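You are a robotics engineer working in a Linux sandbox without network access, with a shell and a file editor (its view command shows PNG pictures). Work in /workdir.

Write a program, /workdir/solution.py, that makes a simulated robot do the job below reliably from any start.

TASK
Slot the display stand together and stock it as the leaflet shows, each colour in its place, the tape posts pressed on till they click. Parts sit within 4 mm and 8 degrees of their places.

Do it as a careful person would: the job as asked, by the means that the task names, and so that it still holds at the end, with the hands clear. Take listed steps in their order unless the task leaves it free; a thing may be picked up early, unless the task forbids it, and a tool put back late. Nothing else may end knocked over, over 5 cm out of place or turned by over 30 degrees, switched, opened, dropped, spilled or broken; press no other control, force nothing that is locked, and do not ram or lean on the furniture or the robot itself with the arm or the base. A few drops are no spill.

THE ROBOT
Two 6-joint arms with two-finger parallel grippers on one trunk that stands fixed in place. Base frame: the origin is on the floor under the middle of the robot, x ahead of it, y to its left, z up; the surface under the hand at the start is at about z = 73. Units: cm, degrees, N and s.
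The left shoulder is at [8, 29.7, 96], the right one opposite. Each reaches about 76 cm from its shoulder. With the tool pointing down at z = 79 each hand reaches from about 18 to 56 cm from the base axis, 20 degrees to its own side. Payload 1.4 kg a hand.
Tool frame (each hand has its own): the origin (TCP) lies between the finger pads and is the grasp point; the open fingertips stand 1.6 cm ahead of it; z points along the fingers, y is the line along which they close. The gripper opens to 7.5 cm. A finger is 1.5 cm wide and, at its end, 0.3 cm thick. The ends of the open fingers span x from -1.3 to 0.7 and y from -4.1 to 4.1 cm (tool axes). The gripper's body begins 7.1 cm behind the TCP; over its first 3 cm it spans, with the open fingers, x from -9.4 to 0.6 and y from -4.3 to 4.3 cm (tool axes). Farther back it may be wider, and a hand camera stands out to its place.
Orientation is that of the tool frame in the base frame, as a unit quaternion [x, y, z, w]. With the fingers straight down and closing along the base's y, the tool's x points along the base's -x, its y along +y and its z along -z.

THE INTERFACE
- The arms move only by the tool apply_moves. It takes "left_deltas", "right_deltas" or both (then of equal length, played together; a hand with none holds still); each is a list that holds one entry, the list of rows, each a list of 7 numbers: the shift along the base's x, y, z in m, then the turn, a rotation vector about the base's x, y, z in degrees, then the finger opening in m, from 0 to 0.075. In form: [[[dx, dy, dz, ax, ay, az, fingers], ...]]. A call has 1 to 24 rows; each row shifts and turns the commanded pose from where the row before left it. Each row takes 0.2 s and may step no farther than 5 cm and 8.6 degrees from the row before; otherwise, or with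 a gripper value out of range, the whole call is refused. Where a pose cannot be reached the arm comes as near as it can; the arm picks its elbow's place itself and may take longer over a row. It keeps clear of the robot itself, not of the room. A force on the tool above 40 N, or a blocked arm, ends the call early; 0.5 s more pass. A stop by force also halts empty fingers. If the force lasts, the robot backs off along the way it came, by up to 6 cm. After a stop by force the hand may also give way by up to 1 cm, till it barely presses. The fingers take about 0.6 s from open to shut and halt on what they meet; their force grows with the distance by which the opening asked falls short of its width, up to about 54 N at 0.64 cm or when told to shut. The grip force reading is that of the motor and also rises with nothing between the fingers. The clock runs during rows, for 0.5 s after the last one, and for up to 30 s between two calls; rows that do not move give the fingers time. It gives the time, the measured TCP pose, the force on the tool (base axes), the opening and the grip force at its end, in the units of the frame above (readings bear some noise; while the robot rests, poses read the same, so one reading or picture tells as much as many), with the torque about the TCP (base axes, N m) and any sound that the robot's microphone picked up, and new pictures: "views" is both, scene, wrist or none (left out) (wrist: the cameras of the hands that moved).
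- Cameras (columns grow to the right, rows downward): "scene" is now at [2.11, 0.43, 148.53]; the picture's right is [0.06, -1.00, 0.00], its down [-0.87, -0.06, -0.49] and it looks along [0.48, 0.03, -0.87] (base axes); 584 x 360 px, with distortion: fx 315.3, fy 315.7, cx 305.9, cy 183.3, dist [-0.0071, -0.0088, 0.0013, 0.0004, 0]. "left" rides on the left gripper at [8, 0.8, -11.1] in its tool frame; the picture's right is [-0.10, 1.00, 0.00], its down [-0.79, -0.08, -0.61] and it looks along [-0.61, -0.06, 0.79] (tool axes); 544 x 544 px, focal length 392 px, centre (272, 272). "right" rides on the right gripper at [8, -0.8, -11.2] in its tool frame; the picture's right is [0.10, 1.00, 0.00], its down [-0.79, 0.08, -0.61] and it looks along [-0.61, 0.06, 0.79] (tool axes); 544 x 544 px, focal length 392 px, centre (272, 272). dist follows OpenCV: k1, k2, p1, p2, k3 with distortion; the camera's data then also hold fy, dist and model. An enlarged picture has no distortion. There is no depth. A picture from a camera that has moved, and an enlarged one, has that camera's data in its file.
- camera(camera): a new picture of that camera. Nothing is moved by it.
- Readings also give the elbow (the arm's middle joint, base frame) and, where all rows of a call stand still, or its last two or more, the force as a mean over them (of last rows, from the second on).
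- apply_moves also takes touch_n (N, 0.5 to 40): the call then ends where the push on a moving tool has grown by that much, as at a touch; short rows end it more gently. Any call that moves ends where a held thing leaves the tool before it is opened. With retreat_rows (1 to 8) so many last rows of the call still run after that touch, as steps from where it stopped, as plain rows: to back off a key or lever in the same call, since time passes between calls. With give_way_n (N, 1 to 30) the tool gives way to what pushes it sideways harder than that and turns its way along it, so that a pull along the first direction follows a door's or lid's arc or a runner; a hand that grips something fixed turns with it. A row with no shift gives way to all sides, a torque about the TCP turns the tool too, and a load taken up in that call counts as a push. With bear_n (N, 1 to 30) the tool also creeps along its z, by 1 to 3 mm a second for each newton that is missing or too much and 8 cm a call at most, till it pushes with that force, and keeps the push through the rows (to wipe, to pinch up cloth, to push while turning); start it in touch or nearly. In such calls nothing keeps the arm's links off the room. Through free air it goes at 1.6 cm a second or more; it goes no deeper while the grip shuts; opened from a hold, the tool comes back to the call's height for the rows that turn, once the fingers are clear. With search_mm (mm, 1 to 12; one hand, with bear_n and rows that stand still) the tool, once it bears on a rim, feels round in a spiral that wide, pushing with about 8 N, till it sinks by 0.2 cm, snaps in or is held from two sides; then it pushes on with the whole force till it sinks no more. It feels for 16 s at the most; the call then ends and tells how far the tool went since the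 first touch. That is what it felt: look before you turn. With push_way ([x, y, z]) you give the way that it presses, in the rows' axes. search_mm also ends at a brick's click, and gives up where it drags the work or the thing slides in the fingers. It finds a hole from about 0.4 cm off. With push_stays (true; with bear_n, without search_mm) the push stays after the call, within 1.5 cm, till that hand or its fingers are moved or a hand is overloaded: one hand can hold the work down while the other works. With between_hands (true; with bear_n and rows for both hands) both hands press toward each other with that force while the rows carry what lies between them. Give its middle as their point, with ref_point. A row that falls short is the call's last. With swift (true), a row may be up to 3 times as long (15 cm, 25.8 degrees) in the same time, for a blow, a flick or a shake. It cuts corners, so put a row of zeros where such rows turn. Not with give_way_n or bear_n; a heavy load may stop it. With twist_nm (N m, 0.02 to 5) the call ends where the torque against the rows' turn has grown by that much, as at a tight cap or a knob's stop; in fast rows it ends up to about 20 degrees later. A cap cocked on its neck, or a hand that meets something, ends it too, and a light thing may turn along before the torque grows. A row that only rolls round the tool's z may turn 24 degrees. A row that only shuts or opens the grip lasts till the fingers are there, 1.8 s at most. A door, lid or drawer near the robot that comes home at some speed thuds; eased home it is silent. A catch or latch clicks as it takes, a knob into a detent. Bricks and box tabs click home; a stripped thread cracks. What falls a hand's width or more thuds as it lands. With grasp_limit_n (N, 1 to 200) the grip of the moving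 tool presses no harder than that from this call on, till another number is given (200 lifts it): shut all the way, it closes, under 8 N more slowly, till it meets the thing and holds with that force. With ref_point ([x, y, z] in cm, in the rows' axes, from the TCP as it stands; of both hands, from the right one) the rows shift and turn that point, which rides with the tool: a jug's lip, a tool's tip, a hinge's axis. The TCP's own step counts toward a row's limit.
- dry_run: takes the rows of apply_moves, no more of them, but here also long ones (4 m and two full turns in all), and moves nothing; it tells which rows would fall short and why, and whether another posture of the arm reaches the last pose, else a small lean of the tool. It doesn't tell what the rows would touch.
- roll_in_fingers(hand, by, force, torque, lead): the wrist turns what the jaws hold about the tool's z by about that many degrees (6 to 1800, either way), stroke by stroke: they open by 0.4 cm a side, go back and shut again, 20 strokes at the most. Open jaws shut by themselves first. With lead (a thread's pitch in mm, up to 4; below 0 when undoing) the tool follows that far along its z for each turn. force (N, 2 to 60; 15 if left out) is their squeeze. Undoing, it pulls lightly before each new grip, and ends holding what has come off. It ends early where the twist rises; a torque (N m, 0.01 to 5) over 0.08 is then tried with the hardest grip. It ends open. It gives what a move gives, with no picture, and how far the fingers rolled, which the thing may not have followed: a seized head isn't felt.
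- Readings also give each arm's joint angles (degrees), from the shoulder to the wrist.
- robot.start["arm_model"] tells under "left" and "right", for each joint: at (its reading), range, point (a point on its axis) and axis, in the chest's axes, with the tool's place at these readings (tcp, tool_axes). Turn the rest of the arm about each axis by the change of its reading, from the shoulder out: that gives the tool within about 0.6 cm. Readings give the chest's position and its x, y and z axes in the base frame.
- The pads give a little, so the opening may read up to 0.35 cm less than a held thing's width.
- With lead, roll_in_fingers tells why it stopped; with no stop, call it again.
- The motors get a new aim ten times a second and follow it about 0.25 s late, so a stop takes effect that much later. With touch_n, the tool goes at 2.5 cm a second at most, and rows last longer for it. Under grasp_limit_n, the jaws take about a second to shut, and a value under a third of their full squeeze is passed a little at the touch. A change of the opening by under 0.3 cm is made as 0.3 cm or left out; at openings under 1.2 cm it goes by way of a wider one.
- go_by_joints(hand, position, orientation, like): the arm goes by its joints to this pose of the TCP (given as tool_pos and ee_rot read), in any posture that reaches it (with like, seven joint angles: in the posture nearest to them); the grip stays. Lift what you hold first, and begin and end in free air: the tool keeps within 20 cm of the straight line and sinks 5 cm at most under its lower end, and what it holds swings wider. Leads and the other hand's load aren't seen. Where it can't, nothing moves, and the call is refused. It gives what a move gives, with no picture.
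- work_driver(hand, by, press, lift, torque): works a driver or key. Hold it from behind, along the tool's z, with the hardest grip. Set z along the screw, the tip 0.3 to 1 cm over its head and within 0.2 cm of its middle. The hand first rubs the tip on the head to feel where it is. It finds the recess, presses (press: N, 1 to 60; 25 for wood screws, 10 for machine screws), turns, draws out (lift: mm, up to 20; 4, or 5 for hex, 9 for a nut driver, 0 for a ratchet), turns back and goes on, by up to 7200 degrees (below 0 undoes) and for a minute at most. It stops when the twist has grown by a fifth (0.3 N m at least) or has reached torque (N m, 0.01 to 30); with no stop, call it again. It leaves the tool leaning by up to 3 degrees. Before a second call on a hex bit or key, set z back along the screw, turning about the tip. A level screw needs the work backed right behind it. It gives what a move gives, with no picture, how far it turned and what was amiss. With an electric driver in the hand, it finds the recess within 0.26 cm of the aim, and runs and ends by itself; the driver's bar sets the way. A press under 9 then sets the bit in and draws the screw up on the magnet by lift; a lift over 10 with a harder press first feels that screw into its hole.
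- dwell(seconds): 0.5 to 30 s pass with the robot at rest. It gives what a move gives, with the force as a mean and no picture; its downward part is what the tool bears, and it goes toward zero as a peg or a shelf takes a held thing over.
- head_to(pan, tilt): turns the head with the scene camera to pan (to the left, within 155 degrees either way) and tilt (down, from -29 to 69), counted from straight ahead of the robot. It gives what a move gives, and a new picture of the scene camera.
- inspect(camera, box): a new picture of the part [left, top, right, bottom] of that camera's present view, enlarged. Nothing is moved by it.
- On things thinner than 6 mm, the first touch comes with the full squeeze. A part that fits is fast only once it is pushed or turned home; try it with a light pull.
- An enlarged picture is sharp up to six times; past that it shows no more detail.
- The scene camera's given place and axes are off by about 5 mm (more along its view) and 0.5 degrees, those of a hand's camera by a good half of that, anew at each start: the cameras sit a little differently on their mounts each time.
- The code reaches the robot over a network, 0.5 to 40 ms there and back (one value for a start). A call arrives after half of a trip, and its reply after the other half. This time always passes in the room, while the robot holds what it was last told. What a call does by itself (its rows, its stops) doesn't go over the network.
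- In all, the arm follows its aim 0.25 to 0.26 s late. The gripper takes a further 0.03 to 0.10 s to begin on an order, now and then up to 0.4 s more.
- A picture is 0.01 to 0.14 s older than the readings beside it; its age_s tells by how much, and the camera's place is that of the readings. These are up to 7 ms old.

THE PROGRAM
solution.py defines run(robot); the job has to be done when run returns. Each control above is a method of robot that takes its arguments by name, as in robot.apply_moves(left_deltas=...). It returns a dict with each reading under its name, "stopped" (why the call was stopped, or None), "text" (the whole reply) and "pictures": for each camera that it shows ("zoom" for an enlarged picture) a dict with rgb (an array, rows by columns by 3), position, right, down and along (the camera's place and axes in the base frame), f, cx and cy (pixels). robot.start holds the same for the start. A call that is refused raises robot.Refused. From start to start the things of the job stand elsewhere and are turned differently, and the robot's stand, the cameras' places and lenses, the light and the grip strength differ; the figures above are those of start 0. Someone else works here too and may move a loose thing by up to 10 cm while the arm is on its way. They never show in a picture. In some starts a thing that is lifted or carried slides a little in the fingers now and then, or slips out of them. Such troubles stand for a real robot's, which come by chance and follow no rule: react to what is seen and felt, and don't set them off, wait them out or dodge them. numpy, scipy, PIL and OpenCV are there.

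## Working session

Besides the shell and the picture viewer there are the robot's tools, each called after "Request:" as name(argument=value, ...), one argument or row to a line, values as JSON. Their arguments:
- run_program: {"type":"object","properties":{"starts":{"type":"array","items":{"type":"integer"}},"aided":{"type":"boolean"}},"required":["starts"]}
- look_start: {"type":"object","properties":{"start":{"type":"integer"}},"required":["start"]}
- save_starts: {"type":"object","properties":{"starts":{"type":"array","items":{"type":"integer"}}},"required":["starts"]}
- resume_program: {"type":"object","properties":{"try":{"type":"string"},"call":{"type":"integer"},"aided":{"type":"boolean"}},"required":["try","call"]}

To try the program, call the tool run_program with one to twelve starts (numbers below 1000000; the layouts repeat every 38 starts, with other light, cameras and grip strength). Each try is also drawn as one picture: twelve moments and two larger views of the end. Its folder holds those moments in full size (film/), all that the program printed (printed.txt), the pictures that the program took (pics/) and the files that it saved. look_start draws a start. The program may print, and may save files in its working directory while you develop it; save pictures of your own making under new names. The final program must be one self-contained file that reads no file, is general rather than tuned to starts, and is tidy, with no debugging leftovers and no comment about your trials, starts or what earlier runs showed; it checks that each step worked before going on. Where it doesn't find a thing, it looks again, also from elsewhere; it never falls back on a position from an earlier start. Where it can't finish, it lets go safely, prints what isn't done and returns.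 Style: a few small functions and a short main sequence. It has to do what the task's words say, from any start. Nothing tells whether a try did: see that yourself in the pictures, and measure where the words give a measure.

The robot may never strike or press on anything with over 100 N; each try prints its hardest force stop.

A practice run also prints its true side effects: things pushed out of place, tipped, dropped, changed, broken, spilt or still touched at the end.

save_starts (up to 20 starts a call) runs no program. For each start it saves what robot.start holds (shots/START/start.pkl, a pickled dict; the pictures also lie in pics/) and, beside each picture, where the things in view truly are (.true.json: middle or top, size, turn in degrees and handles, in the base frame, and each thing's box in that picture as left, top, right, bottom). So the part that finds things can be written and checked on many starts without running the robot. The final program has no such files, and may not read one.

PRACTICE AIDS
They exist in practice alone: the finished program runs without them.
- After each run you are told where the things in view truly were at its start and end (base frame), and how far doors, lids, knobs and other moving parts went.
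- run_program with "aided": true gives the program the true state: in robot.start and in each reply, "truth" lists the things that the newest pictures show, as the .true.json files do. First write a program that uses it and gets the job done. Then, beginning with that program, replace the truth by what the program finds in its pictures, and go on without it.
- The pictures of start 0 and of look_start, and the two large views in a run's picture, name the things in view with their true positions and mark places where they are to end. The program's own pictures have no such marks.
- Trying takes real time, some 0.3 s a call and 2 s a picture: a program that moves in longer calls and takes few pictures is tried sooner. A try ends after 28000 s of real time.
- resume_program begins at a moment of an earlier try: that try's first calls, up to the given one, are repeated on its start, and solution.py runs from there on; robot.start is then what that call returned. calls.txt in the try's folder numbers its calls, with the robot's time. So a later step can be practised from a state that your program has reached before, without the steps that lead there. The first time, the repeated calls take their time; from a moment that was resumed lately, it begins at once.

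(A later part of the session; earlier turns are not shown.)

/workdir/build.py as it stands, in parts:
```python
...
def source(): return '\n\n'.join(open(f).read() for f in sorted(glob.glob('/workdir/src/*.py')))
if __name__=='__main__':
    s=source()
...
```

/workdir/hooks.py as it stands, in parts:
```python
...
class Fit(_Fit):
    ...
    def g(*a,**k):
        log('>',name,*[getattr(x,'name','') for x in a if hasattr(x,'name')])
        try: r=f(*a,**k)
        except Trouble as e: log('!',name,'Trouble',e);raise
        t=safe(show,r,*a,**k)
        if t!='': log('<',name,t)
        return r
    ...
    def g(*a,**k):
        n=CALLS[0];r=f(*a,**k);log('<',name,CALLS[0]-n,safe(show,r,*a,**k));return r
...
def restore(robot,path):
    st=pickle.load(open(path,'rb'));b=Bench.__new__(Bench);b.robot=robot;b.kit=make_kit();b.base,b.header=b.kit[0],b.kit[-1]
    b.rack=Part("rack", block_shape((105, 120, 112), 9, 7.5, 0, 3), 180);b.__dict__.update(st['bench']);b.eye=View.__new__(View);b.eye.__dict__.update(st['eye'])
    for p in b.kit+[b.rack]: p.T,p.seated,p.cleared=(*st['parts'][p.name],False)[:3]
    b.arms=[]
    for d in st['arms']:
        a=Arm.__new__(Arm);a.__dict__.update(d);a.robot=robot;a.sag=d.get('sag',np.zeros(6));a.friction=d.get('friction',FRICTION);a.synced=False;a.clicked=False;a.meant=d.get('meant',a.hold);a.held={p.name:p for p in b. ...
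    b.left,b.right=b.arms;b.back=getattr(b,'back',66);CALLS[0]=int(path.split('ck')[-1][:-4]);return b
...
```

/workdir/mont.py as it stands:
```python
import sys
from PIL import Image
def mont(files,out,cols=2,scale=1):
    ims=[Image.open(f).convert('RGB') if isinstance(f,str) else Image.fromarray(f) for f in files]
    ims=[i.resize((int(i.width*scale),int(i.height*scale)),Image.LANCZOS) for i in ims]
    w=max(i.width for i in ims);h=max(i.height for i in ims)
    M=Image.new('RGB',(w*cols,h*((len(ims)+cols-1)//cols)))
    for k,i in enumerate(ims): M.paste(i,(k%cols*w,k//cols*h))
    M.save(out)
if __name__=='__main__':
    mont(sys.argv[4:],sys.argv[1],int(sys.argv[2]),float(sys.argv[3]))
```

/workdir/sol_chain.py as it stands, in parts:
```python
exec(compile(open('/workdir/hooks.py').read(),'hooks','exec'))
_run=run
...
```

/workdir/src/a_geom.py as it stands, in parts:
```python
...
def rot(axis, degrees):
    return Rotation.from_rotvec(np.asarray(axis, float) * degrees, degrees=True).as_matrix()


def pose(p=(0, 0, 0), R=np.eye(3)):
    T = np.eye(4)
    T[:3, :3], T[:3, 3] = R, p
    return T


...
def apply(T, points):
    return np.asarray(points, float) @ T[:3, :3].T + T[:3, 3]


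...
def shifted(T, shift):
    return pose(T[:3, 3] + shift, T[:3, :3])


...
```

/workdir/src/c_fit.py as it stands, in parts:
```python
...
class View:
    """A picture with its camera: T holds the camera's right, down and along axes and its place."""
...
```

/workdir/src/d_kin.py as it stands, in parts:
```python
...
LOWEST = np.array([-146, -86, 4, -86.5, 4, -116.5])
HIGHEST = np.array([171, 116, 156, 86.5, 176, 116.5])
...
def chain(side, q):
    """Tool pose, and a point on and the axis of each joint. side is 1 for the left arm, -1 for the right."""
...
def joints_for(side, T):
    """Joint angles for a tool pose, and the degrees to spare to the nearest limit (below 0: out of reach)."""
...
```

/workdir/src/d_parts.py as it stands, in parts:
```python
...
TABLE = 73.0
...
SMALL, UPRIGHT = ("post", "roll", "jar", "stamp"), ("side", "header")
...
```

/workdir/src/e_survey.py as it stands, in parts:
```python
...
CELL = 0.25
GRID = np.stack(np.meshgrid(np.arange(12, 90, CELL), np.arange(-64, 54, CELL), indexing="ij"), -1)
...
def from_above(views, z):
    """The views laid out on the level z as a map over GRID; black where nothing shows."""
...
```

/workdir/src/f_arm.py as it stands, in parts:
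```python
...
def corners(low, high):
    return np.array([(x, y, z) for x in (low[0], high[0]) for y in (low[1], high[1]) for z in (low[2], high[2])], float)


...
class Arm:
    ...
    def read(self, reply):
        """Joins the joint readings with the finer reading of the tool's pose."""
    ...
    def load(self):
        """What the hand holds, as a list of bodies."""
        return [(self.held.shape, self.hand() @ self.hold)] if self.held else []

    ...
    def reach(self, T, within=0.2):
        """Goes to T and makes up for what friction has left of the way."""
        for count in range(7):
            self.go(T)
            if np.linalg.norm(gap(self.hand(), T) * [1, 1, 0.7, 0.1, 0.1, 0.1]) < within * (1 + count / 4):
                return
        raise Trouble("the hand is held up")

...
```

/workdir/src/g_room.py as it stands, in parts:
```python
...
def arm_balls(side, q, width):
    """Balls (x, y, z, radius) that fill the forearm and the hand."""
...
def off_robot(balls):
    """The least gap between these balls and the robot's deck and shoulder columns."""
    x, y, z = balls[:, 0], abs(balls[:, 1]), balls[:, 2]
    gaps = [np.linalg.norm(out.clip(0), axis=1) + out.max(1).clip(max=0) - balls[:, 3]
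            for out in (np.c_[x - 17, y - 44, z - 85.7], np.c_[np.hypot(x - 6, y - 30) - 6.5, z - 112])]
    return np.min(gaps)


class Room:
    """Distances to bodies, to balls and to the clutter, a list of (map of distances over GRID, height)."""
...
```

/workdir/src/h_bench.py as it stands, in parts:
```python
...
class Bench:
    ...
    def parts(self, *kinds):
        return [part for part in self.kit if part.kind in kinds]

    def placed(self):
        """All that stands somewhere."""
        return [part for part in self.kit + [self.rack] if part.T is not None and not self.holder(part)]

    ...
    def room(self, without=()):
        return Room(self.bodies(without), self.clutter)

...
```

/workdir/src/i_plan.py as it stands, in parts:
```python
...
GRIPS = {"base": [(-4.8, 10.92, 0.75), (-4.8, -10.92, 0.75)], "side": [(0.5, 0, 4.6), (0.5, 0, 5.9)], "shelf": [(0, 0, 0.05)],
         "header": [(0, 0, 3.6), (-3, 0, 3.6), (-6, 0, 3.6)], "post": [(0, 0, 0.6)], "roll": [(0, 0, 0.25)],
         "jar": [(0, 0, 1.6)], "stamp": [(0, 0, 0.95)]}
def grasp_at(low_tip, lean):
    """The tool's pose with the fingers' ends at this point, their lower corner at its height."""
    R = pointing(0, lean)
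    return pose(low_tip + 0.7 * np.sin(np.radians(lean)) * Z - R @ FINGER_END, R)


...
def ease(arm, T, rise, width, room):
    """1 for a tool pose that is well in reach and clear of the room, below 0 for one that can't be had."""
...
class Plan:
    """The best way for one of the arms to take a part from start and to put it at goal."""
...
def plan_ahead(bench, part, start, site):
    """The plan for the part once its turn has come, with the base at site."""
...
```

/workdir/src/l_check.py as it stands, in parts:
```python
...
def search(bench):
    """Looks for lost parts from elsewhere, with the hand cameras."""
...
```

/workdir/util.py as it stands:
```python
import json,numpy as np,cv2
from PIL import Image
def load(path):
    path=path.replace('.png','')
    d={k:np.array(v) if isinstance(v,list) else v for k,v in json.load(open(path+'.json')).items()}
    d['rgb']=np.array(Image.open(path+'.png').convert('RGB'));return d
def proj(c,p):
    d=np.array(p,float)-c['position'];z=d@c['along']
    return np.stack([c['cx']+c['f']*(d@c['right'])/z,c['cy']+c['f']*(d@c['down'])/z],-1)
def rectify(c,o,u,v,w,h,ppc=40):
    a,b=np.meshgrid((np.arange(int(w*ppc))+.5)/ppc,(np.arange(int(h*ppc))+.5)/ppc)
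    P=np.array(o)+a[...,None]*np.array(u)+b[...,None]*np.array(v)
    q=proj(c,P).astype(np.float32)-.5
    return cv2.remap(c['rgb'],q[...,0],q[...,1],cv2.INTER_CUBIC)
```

```bash
cd /workdir && cat > t31.py <<'EOF'
exec(open('dev.py').read())
import re
for f in sorted(glob.glob('runs/04[2-9]_*/text.txt')+glob.glob('runs/05*/text.txt')):
    t=open(f).read();seen=set()
    for m in re.finditer(r'\n(left|right) hand out of reach.*',t):
        blk=t[:m.start()][-2500:];n=m[1];side=1 if n=='left' else -1
        q=np.delete(eval(re.findall(n+r'_joint angles: (\[.*\])',blk)[-1]),2);w=float(re.findall(n+r'_grip_width: (.*)',blk)[-1])
        if tuple((q/5).round()) in seen: continue
        seen.add(tuple((q/5).round()))
        B=arm_balls(side,q,w);g=[off_robot(B[i:i+1]) for i in range(len(B))];T,J,_=chain(side,q)
        print(f[5:16],n,q,T[:3,3].round(0),'gap %.1f ball %d'%(min(g[:-6]),np.argmin(g[:-6])),B[np.argmin(g[:-6])].round(0),'links',np.round(g[-6:],1),re.search(r'\((.*)',m[0])[1][:70])
EOF
python3 t31.py; sed -n 1,12p dev.py
```

```text
043_start16 left [ 46.9  34.3 105.9   7.6 124.1  38.9] [43.  1. 82.] gap 8.7 ball 43 [28.  0. 84.  3.] links [ 7.4 11.1 16.  19.1 17.9 15.8] row 1: the arm would meet the other arm; short by 0.6 cm and 1.0 degre
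045_start26 left [ 63.   52.9  70.6  23.7 133.7  49.7] [ 40. -16.  84.] gap 5.3 ball 43 [ 25. -16.  84.   3.] links [12.1 18.  18.  16.7 16.  12.2] row 1: the arm would meet the other arm; short by 0.5 cm and 1.0 degre
045_start35 right [ 37.8  32.4  92.1  13.9 102.8  12.1] [49. -0. 89.] gap 16.9 ball 43 [36. -5. 92.  3.] links [ 7.  11.6 17.  22.8 26.7 25.8] row 1: the arm can't take that pose from this posture; short by 0.0 cm
050_start46 left [ 49.6  36.9 109.1  21.1  99.2  49.5] [31. -0. 76.] gap 0.1 ball 43 [20.  0. 85.  3.] links [ 7.9 11.5 16.2 16.5 14.7 11. ] row 4: the arm would meet the robot's body; short by 0.4 cm and 1.0 de
050_start46 left [ 71.6  66.8  53.   17.3  65.5 -24.8] [ 21. -32.  80.] gap -0.2 ball 12 [ 18. -29.  85.   1.] links [15.3 14.5 12.8 11.3  9.   6.1] row 5: the arm would meet the robot's body; short by 0.8 cm and 0.0 de
050_start46 left [ 71.8  65.9  52.9  17.8  66.1 -24.9] [ 21. -32.  81.] gap -0.2 ball 12 [ 18. -29.  86.   1.] links [15.1 14.9 13.3 11.6  8.8  6.6] row 4: the arm would meet the robot's body; short by 0.7 cm and 0.0 de
050_start68 left [ 72.5  52.6  75.4  19.9 141.9  57. ] [ 33. -19.  83.] gap -1.5 ball 43 [ 18. -19.  82.   3.] links [12.  17.7 16.7 13.8 10.3  6. ] row 11: the arm would meet the robot's body; short by 0.6 cm and 0.0 d
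import json,glob,pickle,time,sys
from PIL import Image
for f in sorted(glob.glob('/workdir/src/*.py')): exec(compile(open(f).read(),f,'exec'))
np.set_printoptions(precision=2,suppress=True,linewidth=190)
sys.path.insert(0,'/workdir')
from util import load
from mont import mont
def draw(view,bodies,others=(),scale=1):
    im=cv2.resize(view.rgb.clip(0,255).astype(np.uint8),None,fx=scale,fy=scale,interpolation=cv2.INTER_CUBIC)
    rows=visible_edges(view,bodies,others)
    if len(rows):
        w,o=edge_search(view,rows,3)
```

```bash
cd /workdir && grep -E "< pick|> set_aside|draw_base|choose_track" runs/050_start46/log.txt | cut -c1-120 | head -24; grep -E "< pick|> set_aside|draw_base|choose_track" runs/050_start52/log.txt | cut -c1-120; cat > t32.py <<'EOF'
import os;os.makedirs('/tmp/w',exist_ok=True);os.chdir('/tmp/w')
exec(open('/workdir/hooks.py').read())
def topmap(b,run,S=None,moves=()):
    vs=[View(load(f),b.gain) for f in sorted(glob.glob(f'/workdir/runs/{run}/pics/*zoom.png'))[:6]]
    for v in vs: v.T=b.eye.T
    im=from_above(vs,TABLE).clip(0,255).astype(np.uint8)[::-1,::-1];k=2;im=cv2.resize(im,None,fx=k,fy=k)
    px=lambda p:tuple(int(v) for v in ((np.array(GRID.shape[:2])-1-(np.array(p)[:2]-GRID[0,0])/CELL)*k)[::-1])
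    im[cv2.resize(b.clutter[0][0][::-1,::-1],im.shape[1::-1])<.1]//=2
    for p in b.placed():
        if p.kind in SMALL: cv2.circle(im,px(p.T[:3,3]),int(p.high[0]*4*k),(255,255,255),1);cv2.putText(im,p.name[:2]+p.kind[0],px(p.T[:3,3]+[2,-2,0]),0,.35,(255,255,255))
        else: cv2.polylines(im,[np.array([px(q) for q in apply(p.T,corners(p.low,p.high)[[0,2,6,4]])])],True,(255,255,255),1)
    if S is not None: cv2.polylines(im,[np.array([px(q) for q in apply(S,corners(b.base.low,b.base.high)[[0,2,6,4]])])],True,(255,0,0),1)
    for a,c in moves: cv2.arrowedLine(im,px(a),px(c),(255,255,0),1,tipLength=.1)
    for x in range(20,90,10): cv2.putText(im,str(x),px((x,52)),0,.35,(255,255,255))
    for y in range(-60,51,10): cv2.putText(im,str(y),px((13,y)),0,.35,(255,255,255))
    return im
if __name__=='__main__':
    ims=[topmap(restore(None,f'/workdir/runs/{r}/ck{c}.pkl'),r) for r,c in(('050_start52',208),('050_start46',781))]
    Image.fromarray(np.vstack(ims)).save('/workdir/o.png')
EOF
python3 t32.py
```

```text
[34 73s] > choose_track
[34 82s] < choose_track [46.06 11.06]->[37.5 12. ] 0
[34 87s] > set_aside gold jar
[43 98s] < pick left worth 0.46 lean 45 width 2.65
[59 126s] > set_aside black stamp
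[67 134s] < pick left worth 0.32 lean 10 width 2.92
[80 155s] > set_aside left post
[88 165s] < pick left worth 0.99 lean 10 width 2.65
[103 191s] > set_aside middle post
[113 204s] < pick left worth 0.47 lean 45 width 2.6
[126 223s] > set_aside teal stamp
[135 236s] < pick right worth 0.16 lean 40 width 2.92
[150 255s] > draw_base
[167 273s] ! draw_base Trouble out of reach
[183 295s] < pick left worth 1.10 lean 20 width 0.53
[231 342s] < pick left worth 1.07 lean 20 width 0.53
[280 388s] < pick right worth 1.10 lean 15 width 4.9
[336 450s] < pick right worth 1.05 lean 25 width 4.9
[389 513s] < pick left worth 1.04 lean 30 width 4.9
[457 581s] < pick left worth 0.71 lean 10 width 2.62
[510 636s] < pick left worth 0.35 lean 40 width 2.62
[561 692s] < pick left worth 0.47 lean 40 width 2.58
[607 744s] < pick left worth 0.33 lean 20 width 4.07
[656 797s] < pick left worth 0.33 lean 30 width 4.03
[38 90s] > choose_track
[38 113s] < choose_track [60.32 -3.59]->[49.5 -6. ] 5
[38 119s] > set_aside middle post
[47 131s] < pick right worth 1.11 lean 10 width 2.65
[62 154s] > set_aside left post
[70 165s] < pick left worth 0.90 lean 30 width 2.65
[83 184s] > set_aside black stamp
[91 193s] < pick left worth 1.08 lean 15 width 2.91
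[104 205s] > set_aside teal roll
[113 218s] < pick right worth 0.99 lean 40 width 3.94
[128 238s] > set_aside teal stamp
[137 246s] < pick left worth 1.04 lean 10 width 2.89
[161 266s] > set_aside gold jar
[170 276s] < pick right worth 0.96 lean 10 width 2.67
[184 292s] > set_aside purple roll
[193 311s] < pick left worth -0.01 lean 15 width 4.1
[208 328s] > set_aside green jar
[226 356s] > set_aside green jar
[243 391s] > set_aside green jar
[261 422s] > set_aside green jar
[279 460s] > set_aside green jar
```

View /workdir/o.png

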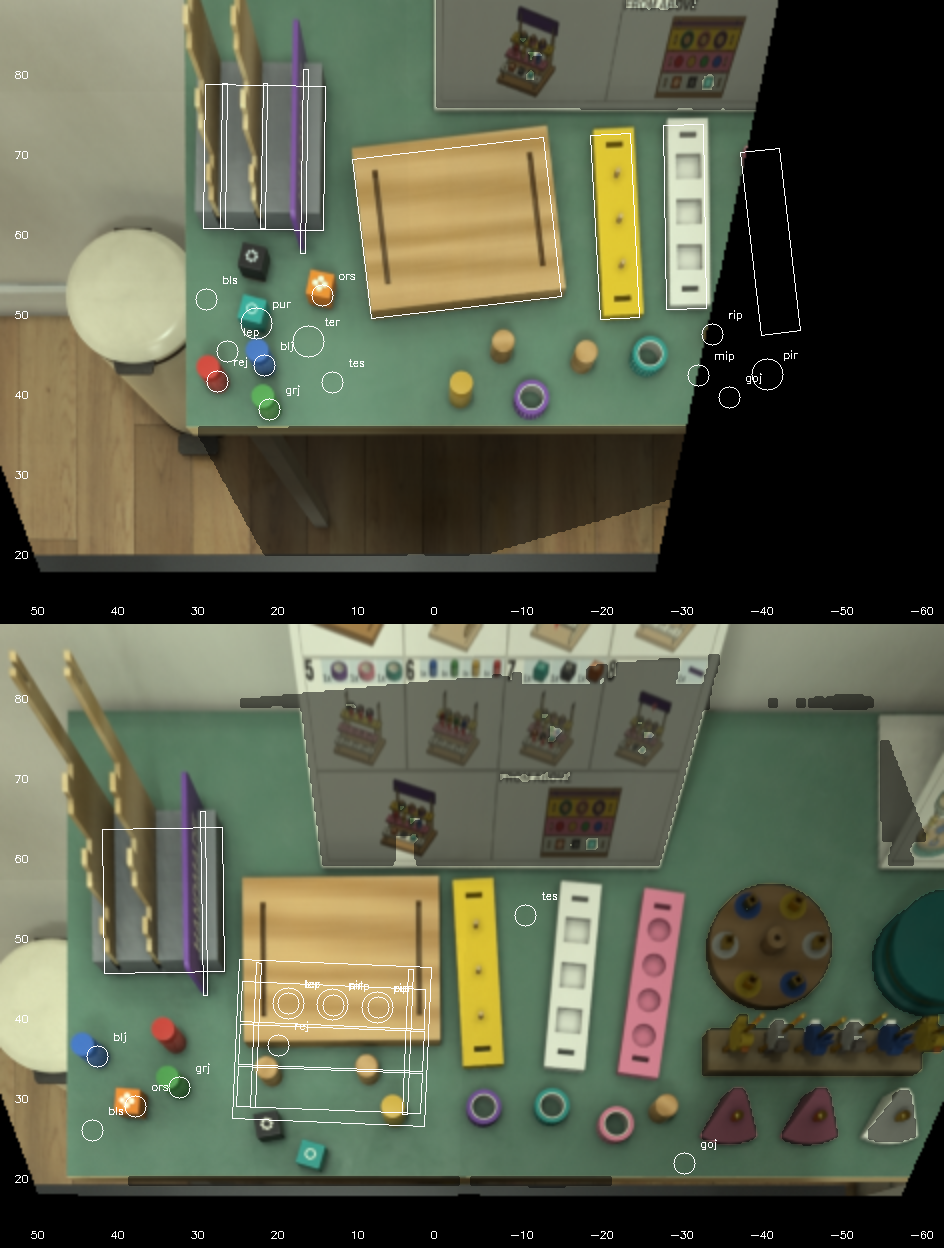

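```bash
cd /workdir && cat > t33.py <<'EOF'
__name__='x';exec(open('/workdir/t32.py').read())
lean=lambda p:round(np.degrees(np.arccos(-p.grasp[2,2])))
b=restore(None,'/workdir/runs/050_start52/ck208.pkl');site=pose((49.5,-6,73),rot(Z,5))
for p in b.kit[1:]:
    pl=plan_ahead(b,p,p.T,site);r=b.room([p]);p0=Plan(b.arms,p,p.T,p.T,r,r);r=Room([(o.shape,site@o.seat) for o in b.kit[:b.kit.index(p)]],b.clutter);p1=Plan(b.arms,p,site@p.seat,site@p.seat,r,r)
    print(p.name,p.T[:2,3],'ahead %.2f'%pl.worth,pl.arm.name,lean(pl),'pick only %.2f'%p0.worth,p0.arm.name,lean(p0),'seat only %.2f'%p1.worth,p1.arm.name,lean(p1))
b=restore(None,'/workdir/runs/050_start46/ck781.pkl');site=b.base.T
for p in b.kit[13:]:
    pl=plan_ahead(b,p,p.T,site);r=b.room([p]);p0=Plan(b.arms,p,p.T,p.T,r,r);p1=Plan(b.arms,p,site@p.seat,site@p.seat,r,r)
    print(p.name,p.T[:2,3],'ahead %.2f'%pl.worth,pl.arm.name,lean(pl),'pick only %.2f'%p0.worth,p0.arm.name,lean(p0),'seat only %.2f'%p1.worth,p1.arm.name,lean(p1))
EOF
time python3 t33.py; grep -h "< pick" runs/050_*/log.txt runs/047_*/log.txt | awk '{print int($7*10)/10}' | sort -n | uniq -c
```

```text
right side [69.65 20.71] ahead -0.15 left 55 pick only 0.94 left 50 seat only 1.11 right 20
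left side [69.74 25.72] ahead -1.12 left 40 pick only 0.95 left 50 seat only 1.07 left 20
white shelf [ 62.65 -31.86] ahead 1.04 right 30 pick only 1.04 right 35 seat only 1.12 right 10
pink shelf [ 59.53 -42.56] ahead 1.04 right 30 pick only 1.05 right 30 seat only 1.03 right 30
yellow shelf [ 61.43 -23.16] ahead 0.15 right 50 pick only 1.05 right 30 seat only 0.29 left 50
left post [45.84 25.31] ahead 0.36 left 30 pick only 0.58 left 25 seat only 0.52 right 35
middle post [ 42.87 -33.51] ahead 0.58 right 30 pick only 1.08 right 10 seat only 0.57 right 30
right post [ 47.93 -35.36] ahead 0.62 right 25 pick only 1.11 right 10 seat only 0.59 right 25
teal roll [47.1  15.21] ahead 0.32 left 35 pick only 1.08 left 20 seat only 0.26 right 40
pink roll [ 42.88 -42.24] ahead 0.32 right 30 pick only 0.88 right 20 seat only 0.28 right 35
purple roll [49.37 21.65] ahead 0.22 left 45 pick only 1.15 left 10 seat only 0.29 right 35
red jar [42.08 26.53] ahead 0.96 left 25 pick only 1.15 left 10 seat only 1.06 left 25
gold jar [ 40.04 -37.4 ] ahead 0.41 right 15 pick only 1.03 right 10 seat only 0.99 right 45
green jar [38.6  20.01] ahead -0.02 left 45 pick only -0.02 left 45 seat only 0.98 right 45
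blue jar [44.07 20.67] ahead 0.63 left 45 pick only 1.16 left 10 seat only 0.97 right 45
orange stamp [52.79 13.43] ahead 0.51 left 15 pick only 1.10 left 15 seat only 0.47 right 20
black stamp [52.32 28.  ] ahead 0.46 left 20 pick only 1.14 left 10 seat only 0.48 right 20
teal stamp [41.92 12.23] ahead -0.02 right 20 pick only 0.98 right 50 seat only 0.49 right 15
header [69.6  15.71] ahead 0.08 left 65 pick only 0.94 left 55 seat only 0.05 left 65
gold jar [ 22.33 -31.77] ahead 0.41 left 45 pick only 0.35 left 45 seat only 1.03 right 40
green jar [31.76 31.36] ahead 0.70 left 15 pick only 0.67 left 15 seat only 1.10 left 20
blue jar [35.7  41.51] ahead 1.00 left 15 pick only 1.13 left 10 seat only 1.12 left 15
orange stamp [29.44 36.81] ahead 0.38 left 15 pick only 0.48 left 10 seat only 0.39 left 10
black stamp [26.4  42.16] ahead 0.27 left 15 pick only 0.40 left 10 seat only 0.41 left 10
teal stamp [ 53.34 -11.98] ahead 0.49 right 20 pick only 1.09 right 25 seat only 0.44 left 10
header [54.82 28.24] ahead 0.45 left 60 pick only 1.10 left 15 seat only 0.44 left 65
      1 0
      5 0.1
     11 0.2
     45 0.3
     42 0.4
     34 0.5
     28 0.6
     12 0.7
     17 0.8
     35 0.9
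     99 1
     68 1.1
real	0m8.124s
user	0m8.279s
sys	0m0.048s
```

```bash
cd /workdir && cat > t34.py <<'EOF'
__name__='x';exec(open('/workdir/t32.py').read())
b=restore(None,'/workdir/runs/050_start52/ck208.pkl');s=b.kit[2]
def lim(T):
    q,sp=joints_for(1,T);j=np.argmin(np.minimum(q-LOWEST,HIGHEST-q));return f'{sp:4.0f}(J{j+1})'
for tip in GRIPS['side']:
  for lean in range(20,70,5):
    g=grasp_at(tip,lean);r=b.room([s]+b.parts(*SMALL))
    print(tip,lean,'start',lim(s.T@g),'%5.2f'%ease(b.left,s.T@g,3.5,2.1,r),'| -6:','%5.2f'%ease(b.left,shifted(s.T,-6*X)@g,3.5,2.1,r),*[f'{x},{y},{a}:'+lim(pose((x,y,73),rot(Z,a))@s.seat@g) for x,y,a in((49.5,-6,5),(46.5,-6,0),(43.5,-6,0),(46.5,-6,-5),(46.5,-6,10))])
for p in b.parts('side'): print(plan_ahead(b,p,p.T,pose((46.5,-6,73))).worth)
EOF
time python3 t34.py
```

```text
(0.5, 0, 4.6) 20 start  -76(J3) -3.35 | -6: -1.38 49.5,-6,5:  34(J4) 46.5,-6,0:  43(J4) 43.5,-6,0:  52(J4) 46.5,-6,-5:  41(J4) 46.5,-6,10:  46(J4)
(0.5, 0, 4.6) 25 start  -56(J3) -2.57 | -6: -0.08 49.5,-6,5:  42(J4) 46.5,-6,0:  50(J4) 43.5,-6,0:  59(J4) 46.5,-6,-5:  49(J4) 46.5,-6,10:  52(J4)
(0.5, 0, 4.6) 30 start  -38(J3) -1.82 | -6:  0.67 49.5,-6,5:  49(J4) 46.5,-6,0:  57(J3) 43.5,-6,0:  56(J3) 46.5,-6,-5:  56(J3) 46.5,-6,10:  57(J4)
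(0.5, 0, 4.6) 35 start  -14(J3) -1.12 | -6:  1.06 49.5,-6,5:  55(J5) 46.5,-6,0:  57(J3) 43.5,-6,0:  50(J3) 46.5,-6,-5:  58(J3) 46.5,-6,10:  58(J3)
(0.5, 0, 4.6) 40 start   12(J3)  0.21 | -6:  1.08 49.5,-6,5:  59(J3) 46.5,-6,0:  52(J3) 43.5,-6,0:  45(J3) 46.5,-6,-5:  52(J3) 46.5,-6,10:  53(J3)
(0.5, 0, 4.6) 45 start   25(J2)  0.81 | -6:  1.09 49.5,-6,5:  54(J3) 46.5,-6,0:  46(J3) 43.5,-6,0:  40(J3) 46.5,-6,-5:  46(J3) 46.5,-6,10:  49(J3)
(0.5, 0, 4.6) 50 start   34(J2)  1.06 | -6:  1.11 49.5,-6,5:  49(J3) 46.5,-6,0:  42(J3) 43.5,-6,0:  36(J3) 46.5,-6,-5:  41(J3) 46.5,-6,10:  45(J3)
(0.5, 0, 4.6) 55 start   42(J2)  1.08 | -6:  1.11 49.5,-6,5:  45(J3) 46.5,-6,0:  38(J3) 43.5,-6,0:  32(J3) 46.5,-6,-5:  37(J3) 46.5,-6,10:  42(J3)
(0.5, 0, 4.6) 60 start   48(J2)  1.09 | -6:  1.10 49.5,-6,5:  41(J3) 46.5,-6,0:  34(J3) 43.5,-6,0:  29(J3) 46.5,-6,-5:  33(J3) 46.5,-6,10:  38(J3)
(0.5, 0, 4.6) 65 start   53(J4)  1.10 | -6:  1.08 49.5,-6,5:  38(J3) 46.5,-6,0:  31(J3) 43.5,-6,0:  26(J3) 46.5,-6,-5:  30(J3) 46.5,-6,10:  35(J5)
(0.5, 0, 5.9) 20 start  -77(J3) -3.44 | -6: -1.48 49.5,-6,5:  33(J4) 46.5,-6,0:  42(J4) 43.5,-6,0:  51(J4) 46.5,-6,-5:  40(J4) 46.5,-6,10:  45(J4)
(0.5, 0, 5.9) 25 start  -58(J3) -2.66 | -6: -0.23 49.5,-6,5:  41(J4) 46.5,-6,0:  49(J4) 43.5,-6,0:  58(J4) 46.5,-6,-5:  48(J4) 46.5,-6,10:  51(J4)
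(0.5, 0, 5.9) 30 start  -40(J3) -1.91 | -6:  0.59 49.5,-6,5:  48(J4) 46.5,-6,0:  56(J4) 43.5,-6,0:  57(J3) 46.5,-6,-5:  55(J4) 46.5,-6,10:  56(J4)
(0.5, 0, 5.9) 35 start  -22(J3) -1.20 | -6:  1.05 49.5,-6,5:  55(J5) 46.5,-6,0:  58(J3) 43.5,-6,0:  51(J3) 46.5,-6,-5:  58(J3) 46.5,-6,10:  59(J3)
(0.5, 0, 5.9) 40 start   11(J3)  0.12 | -6:  1.07 49.5,-6,5:  60(J3) 46.5,-6,0:  52(J3) 43.5,-6,0:  46(J3) 46.5,-6,-5:  52(J3) 46.5,-6,10:  54(J3)
(0.5, 0, 5.9) 45 start   24(J2)  0.76 | -6:  1.09 49.5,-6,5:  55(J3) 46.5,-6,0:  47(J3) 43.5,-6,0:  41(J3) 46.5,-6,-5:  47(J3) 46.5,-6,10:  50(J3)
(0.5, 0, 5.9) 50 start   34(J2)  1.06 | -6:  1.11 49.5,-6,5:  50(J3) 46.5,-6,0:  42(J3) 43.5,-6,0:  37(J3) 46.5,-6,-5:  42(J3) 46.5,-6,10:  46(J3)
(0.5, 0, 5.9) 55 start   42(J2)  1.07 | -6:  1.11 49.5,-6,5:  45(J3) 46.5,-6,0:  38(J3) 43.5,-6,0:  33(J3) 46.5,-6,-5:  37(J3) 46.5,-6,10:  42(J3)
(0.5, 0, 5.9) 60 start   48(J2)  1.09 | -6:  1.10 49.5,-6,5:  41(J3) 46.5,-6,0:  34(J3) 43.5,-6,0:  29(J3) 46.5,-6,-5:  33(J3) 46.5,-6,10:  39(J3)
(0.5, 0, 5.9) 65 start   53(J4)  1.10 | -6:  1.09 49.5,-6,5:  38(J3) 46.5,-6,0:  31(J3) 43.5,-6,0:  26(J3) 46.5,-6,-5:  30(J3) 46.5,-6,10:  35(J5)
-0.006185334511052361
-1.1262249415400052
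real	0m0.428s
user	0m0.588s
sys	0m0.040s
```

```bash
cd /workdir; ls; wc -l src/*; cat src/i_plan.py
```

```text
__pycache__
bak
build.py
dev.py
ed.py
fake.py
hd.sh
hooks.py
kin.py
kin0.py
lg.sh
mont.py
names.py
o.png
o1.txt
o2.txt
old_arm_test.py
pics
plot.py
pr.py
runs
shots
sol_chain.py
sol_fit1.py
solution.py
src
st.py
start0
summ.py
t1.py
t10.py
t11.py
t12.py
t13.py
t14.py
t15.py
t16.py
t17.py
t18.py
t19.py
t2.py
t20.py
t21.py
t22.py
t23.py
t24.py
t25.py
t26.py
t27.py
t28.py
t29.py
t3.py
t30.py
t31.py
t32.py
t33.py
t34.py
t4.py
t5.py
t6.py
t7.py
t8.py
t9.py
util.py
   59 src/a_geom.py
  287 src/c_fit.py
   55 src/d_kin.py
  107 src/d_parts.py
   86 src/e_survey.py
  271 src/f_arm.py
  108 src/g_room.py
  155 src/h_bench.py
  137 src/i_plan.py
  125 src/j_pick.py
  243 src/k_fit_in.py
   75 src/l_check.py
  110 src/m_main.py
 1818 total
# ---------------------------------------------------------------- choosing grasps and places

GRIPS = {"base": [(-4.8, 10.92, 0.75), (-4.8, -10.92, 0.75)], "side": [(0.5, 0, 4.6), (0.5, 0, 5.9)], "shelf": [(0, 0, 0.05)],
         "header": [(0, 0, 3.6), (-3, 0, 3.6), (-6, 0, 3.6)], "post": [(0, 0, 0.6)], "roll": [(0, 0, 0.25)],
         "jar": [(0, 0, 1.6)], "stamp": [(0, 0, 0.95)]}


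def grasp_at(low_tip, lean):
    """The tool's pose with the fingers' ends at this point, their lower corner at its height."""
    R = pointing(0, lean)
    return pose(low_tip + 0.7 * np.sin(np.radians(lean)) * Z - R @ FINGER_END, R)


def turns(part):
    return [pose(R=rot(Z, angle)) for angle in range(0, 360, part.period or 15)]


def ease(arm, T, rise, width, room):
    """1 for a tool pose that is well in reach and clear of the room, below 0 for one that can't be had."""
    q, spare = joints_for(arm.side, T)
    spare = min(spare, joints_for(arm.side, shifted(T, rise * Z))[1]) - 3
    if spare < 0:
        return spare / 25
    return min(1, spare / 25, room.clearance(arm.side, q, width) / 0.9) + spare / 500


class Plan:
    """The best way for one of the arms to take a part from start and to put it at goal."""

    def __init__(self, arms, part, start, goal, room_start, room_goal):
        self.worth, rise = -np.inf, 5 if part.kind == "header" else 3.5
        for arm, tip, lean in itertools.product(arms, GRIPS[part.kind], range(20 if part.kind == "side" else 10, 70, 5)):
            grasp, ends = grasp_at(tip, lean), []
            for T, spare, room in ((goal, 0.7, room_goal), (start, 1.5, room_start)):
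                if not ends or ends[0][0] > self.worth:
                    ends.append(max(((ease(arm, T @ turn @ grasp, rise, part.width + spare, room), index)
                                     for index, turn in enumerate(turns(part)))))
            cost = lean / (120 if part.kind == "post" else 250) + abs(tip[0]) / 80
            worth = min(ends)[0] + (0.1 * max(ends)[0] - min(cost, 0.7 * min(ends)[0]) - cost / 20) * (min(ends)[0] > 0)
            if len(ends) == 2 and worth > self.worth:
                self.worth, self.arm, self.grasp = worth, arm, grasp
                self.turn_goal, self.turn_start = (turns(part)[index] for _, index in ends)

    def balls(self, T):
        """The arm as it takes the part at T."""
        return arm_balls(self.arm.side, joints_for(self.arm.side, T @ self.turn_start @ self.grasp)[0], 4)


def plan_ahead(bench, part, start, site):
    """The plan for the part once its turn has come, with the base at site."""
    number = bench.kit.index(part)
    bodies = [(other.shape, site @ other.seat) for other in bench.kit[:number]]
    bodies += [other.body() for other in bench.kit[number + 1:] + [bench.rack]
               if other.T is not None and (part.kind in SMALL or other.kind not in SMALL)]
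    room = Room(bodies, bench.clutter)
    return Plan(bench.arms, part, start, site @ part.seat, room, room)


def base_track(start, end, corner):
    """Poses of the base on its way, straight or first toward the robot and then sideways."""
    stops = [start] + [shifted(start, X * (end[0, 3] - start[0, 3]))] * corner + [end]
    return [twist(gap(A, B) * share, A[:3, 3]) @ A for A, B in zip(stops, stops[1:])
            for share in np.linspace(0, 1, int(np.linalg.norm(gap(A, B))) + 2)[1:]]


def site_worth(bench, site, least=-np.inf):
    """How well the arms can fit the big parts with the base at site; the count stops once it is under least."""
    worth = 0.4
    for part in (bench.header, bench.kit[5], bench.kit[1], bench.kit[2]):
        if worth > least:
            worth = min(worth, plan_ahead(bench, part, part.T, site).worth)
    return worth


def choose_track(bench):
    """Where to draw the base so that the arms can fit all the big parts, with little to clear away."""
    start, rim = bench.base.T, bench.base.shape.rows[:, 0] * [1, 1, 0] + 0.5 * Z
    room, small = bench.room([bench.base] + bench.parts(*SMALL)), np.array([part.T[:3, 3] for part in bench.placed() if part.kind in SMALL])
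    wanted = min(1.8, room.distances(apply(start, rim)).min() - 0.3)
    edge = GRID[..., 0][bench.mat[:, len(GRID[0]) // 2] > 0].min()
    options = [(0.0, [start])]
    for x, y, yaw, corner in itertools.product(np.arange(36, 50, 1.5), range(-12, 13, 2), (-5, 0, 5, 10), (0, 1)):
        track = base_track(start, pose((x, y, TABLE), rot(Z, yaw)), corner)
        overhang = edge - apply(track[-1], rim)[:, 0].min()
        if overhang < 3.5 and room.distances(np.concatenate([apply(T, rim[::3]) for T in track[::-2]])).min() > wanted:
            crossed = np.any([(abs(apply(inv(T), small)[:, :2]) < [13.3, 15.3]).all(1) for T in track[::-2]], 0).sum()
            options.append((0.08 + 0.02 * crossed + 0.05 * max(overhang, 0) + abs(yaw) / 300 + 0.01 * corner, track))
    best, chosen = -np.inf, None
    for cost, track in sorted(options, key=lambda option: option[0]):
        worth = site_worth(bench, track[-1], best + cost) - cost
        if worth > best:
            best, chosen = worth, track
    return chosen


def lane(bench, track):
    """The room that the base and the arms take up on the table before the small parts have their turn."""
    balls = [plan_ahead(bench, part, part.T, track[-1]).balls(part.T) for part in bench.parts("side", "shelf") if not part.seated]
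    if len(track) > 1:
        balls += map(plan_ahead(bench, bench.base, track[0], track[-1]).balls, track[::-2])
    return Room([(bench.base.shape, T) for T in track[::-2]], [], np.concatenate(balls) if balls else ())


def elbow_room(part, spots, room):
    """The gap that the part would have round it at each of the spots."""
    return np.minimum(room.distances(spots + 0.5 * Z), room.distances(spots + part.high[2] * Z)) - part.high[0]


def plan_aside(bench, part, site, lane):
    """A plan that brings a small part to a free spot from which it can be fitted later, and that spot."""
    room = bench.room([part])
    inside = (CELL * cv2.distanceTransform(bench.mat, cv2.DIST_L2, 5) > part.high[0] + 1.3) & (abs(GRID[..., 1]) < 48)
    spots = np.insert(GRID[::2, ::2][inside[::2, ::2]], 2, TABLE, axis=1)
    free = np.minimum(elbow_room(part, spots, room), elbow_room(part, spots, lane) - 0.5)
    away = spots - site[:3, 3]
    cost = 30 * (2.4 - free).clip(0) - abs(away[:, 1]) + 3 * (away[:, 0] - 2).clip(0)
    cost = np.where(free > 1.5, cost + 0.7 * np.linalg.norm(spots - part.T[:3, 3], axis=1), np.inf)
    best = -0.1, None, None
    for _ in range(40):
        if best[0] > 0.2 or cost.min() == np.inf:
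            break
        spot = pose(spots[cost.argmin()], site[:3, :3])
        cost[np.linalg.norm(spots - spot[:3, 3], axis=1) < 3] = np.inf
        worth = plan_ahead(bench, part, spot, site).worth
        if worth > best[0]:
            plan = Plan(bench.arms, part, part.T, spot, room, room)
            best = max(best, (min(worth, plan.worth), plan, spot), key=lambda option: option[0])
    if best[1] is None:
        raise Trouble(f"no free spot for the {part.name}")
    return best[1:]


def next_to_clear(bench, site, lane):
    """A small part that lies in the lane, or where it couldn't be taken later; the one that is easiest to get at."""
    found = [part for part in bench.placed() if part.kind in SMALL and (
        elbow_room(part, part.T[None, :3, 3], lane)[0] < 1.6 or not part.cleared and plan_ahead(bench, part, part.T, site).worth < 0.1)]
    return max(found, key=lambda part: elbow_room(part, part.T[None, :3, 3], bench.room([part]))[0], default=None)
```

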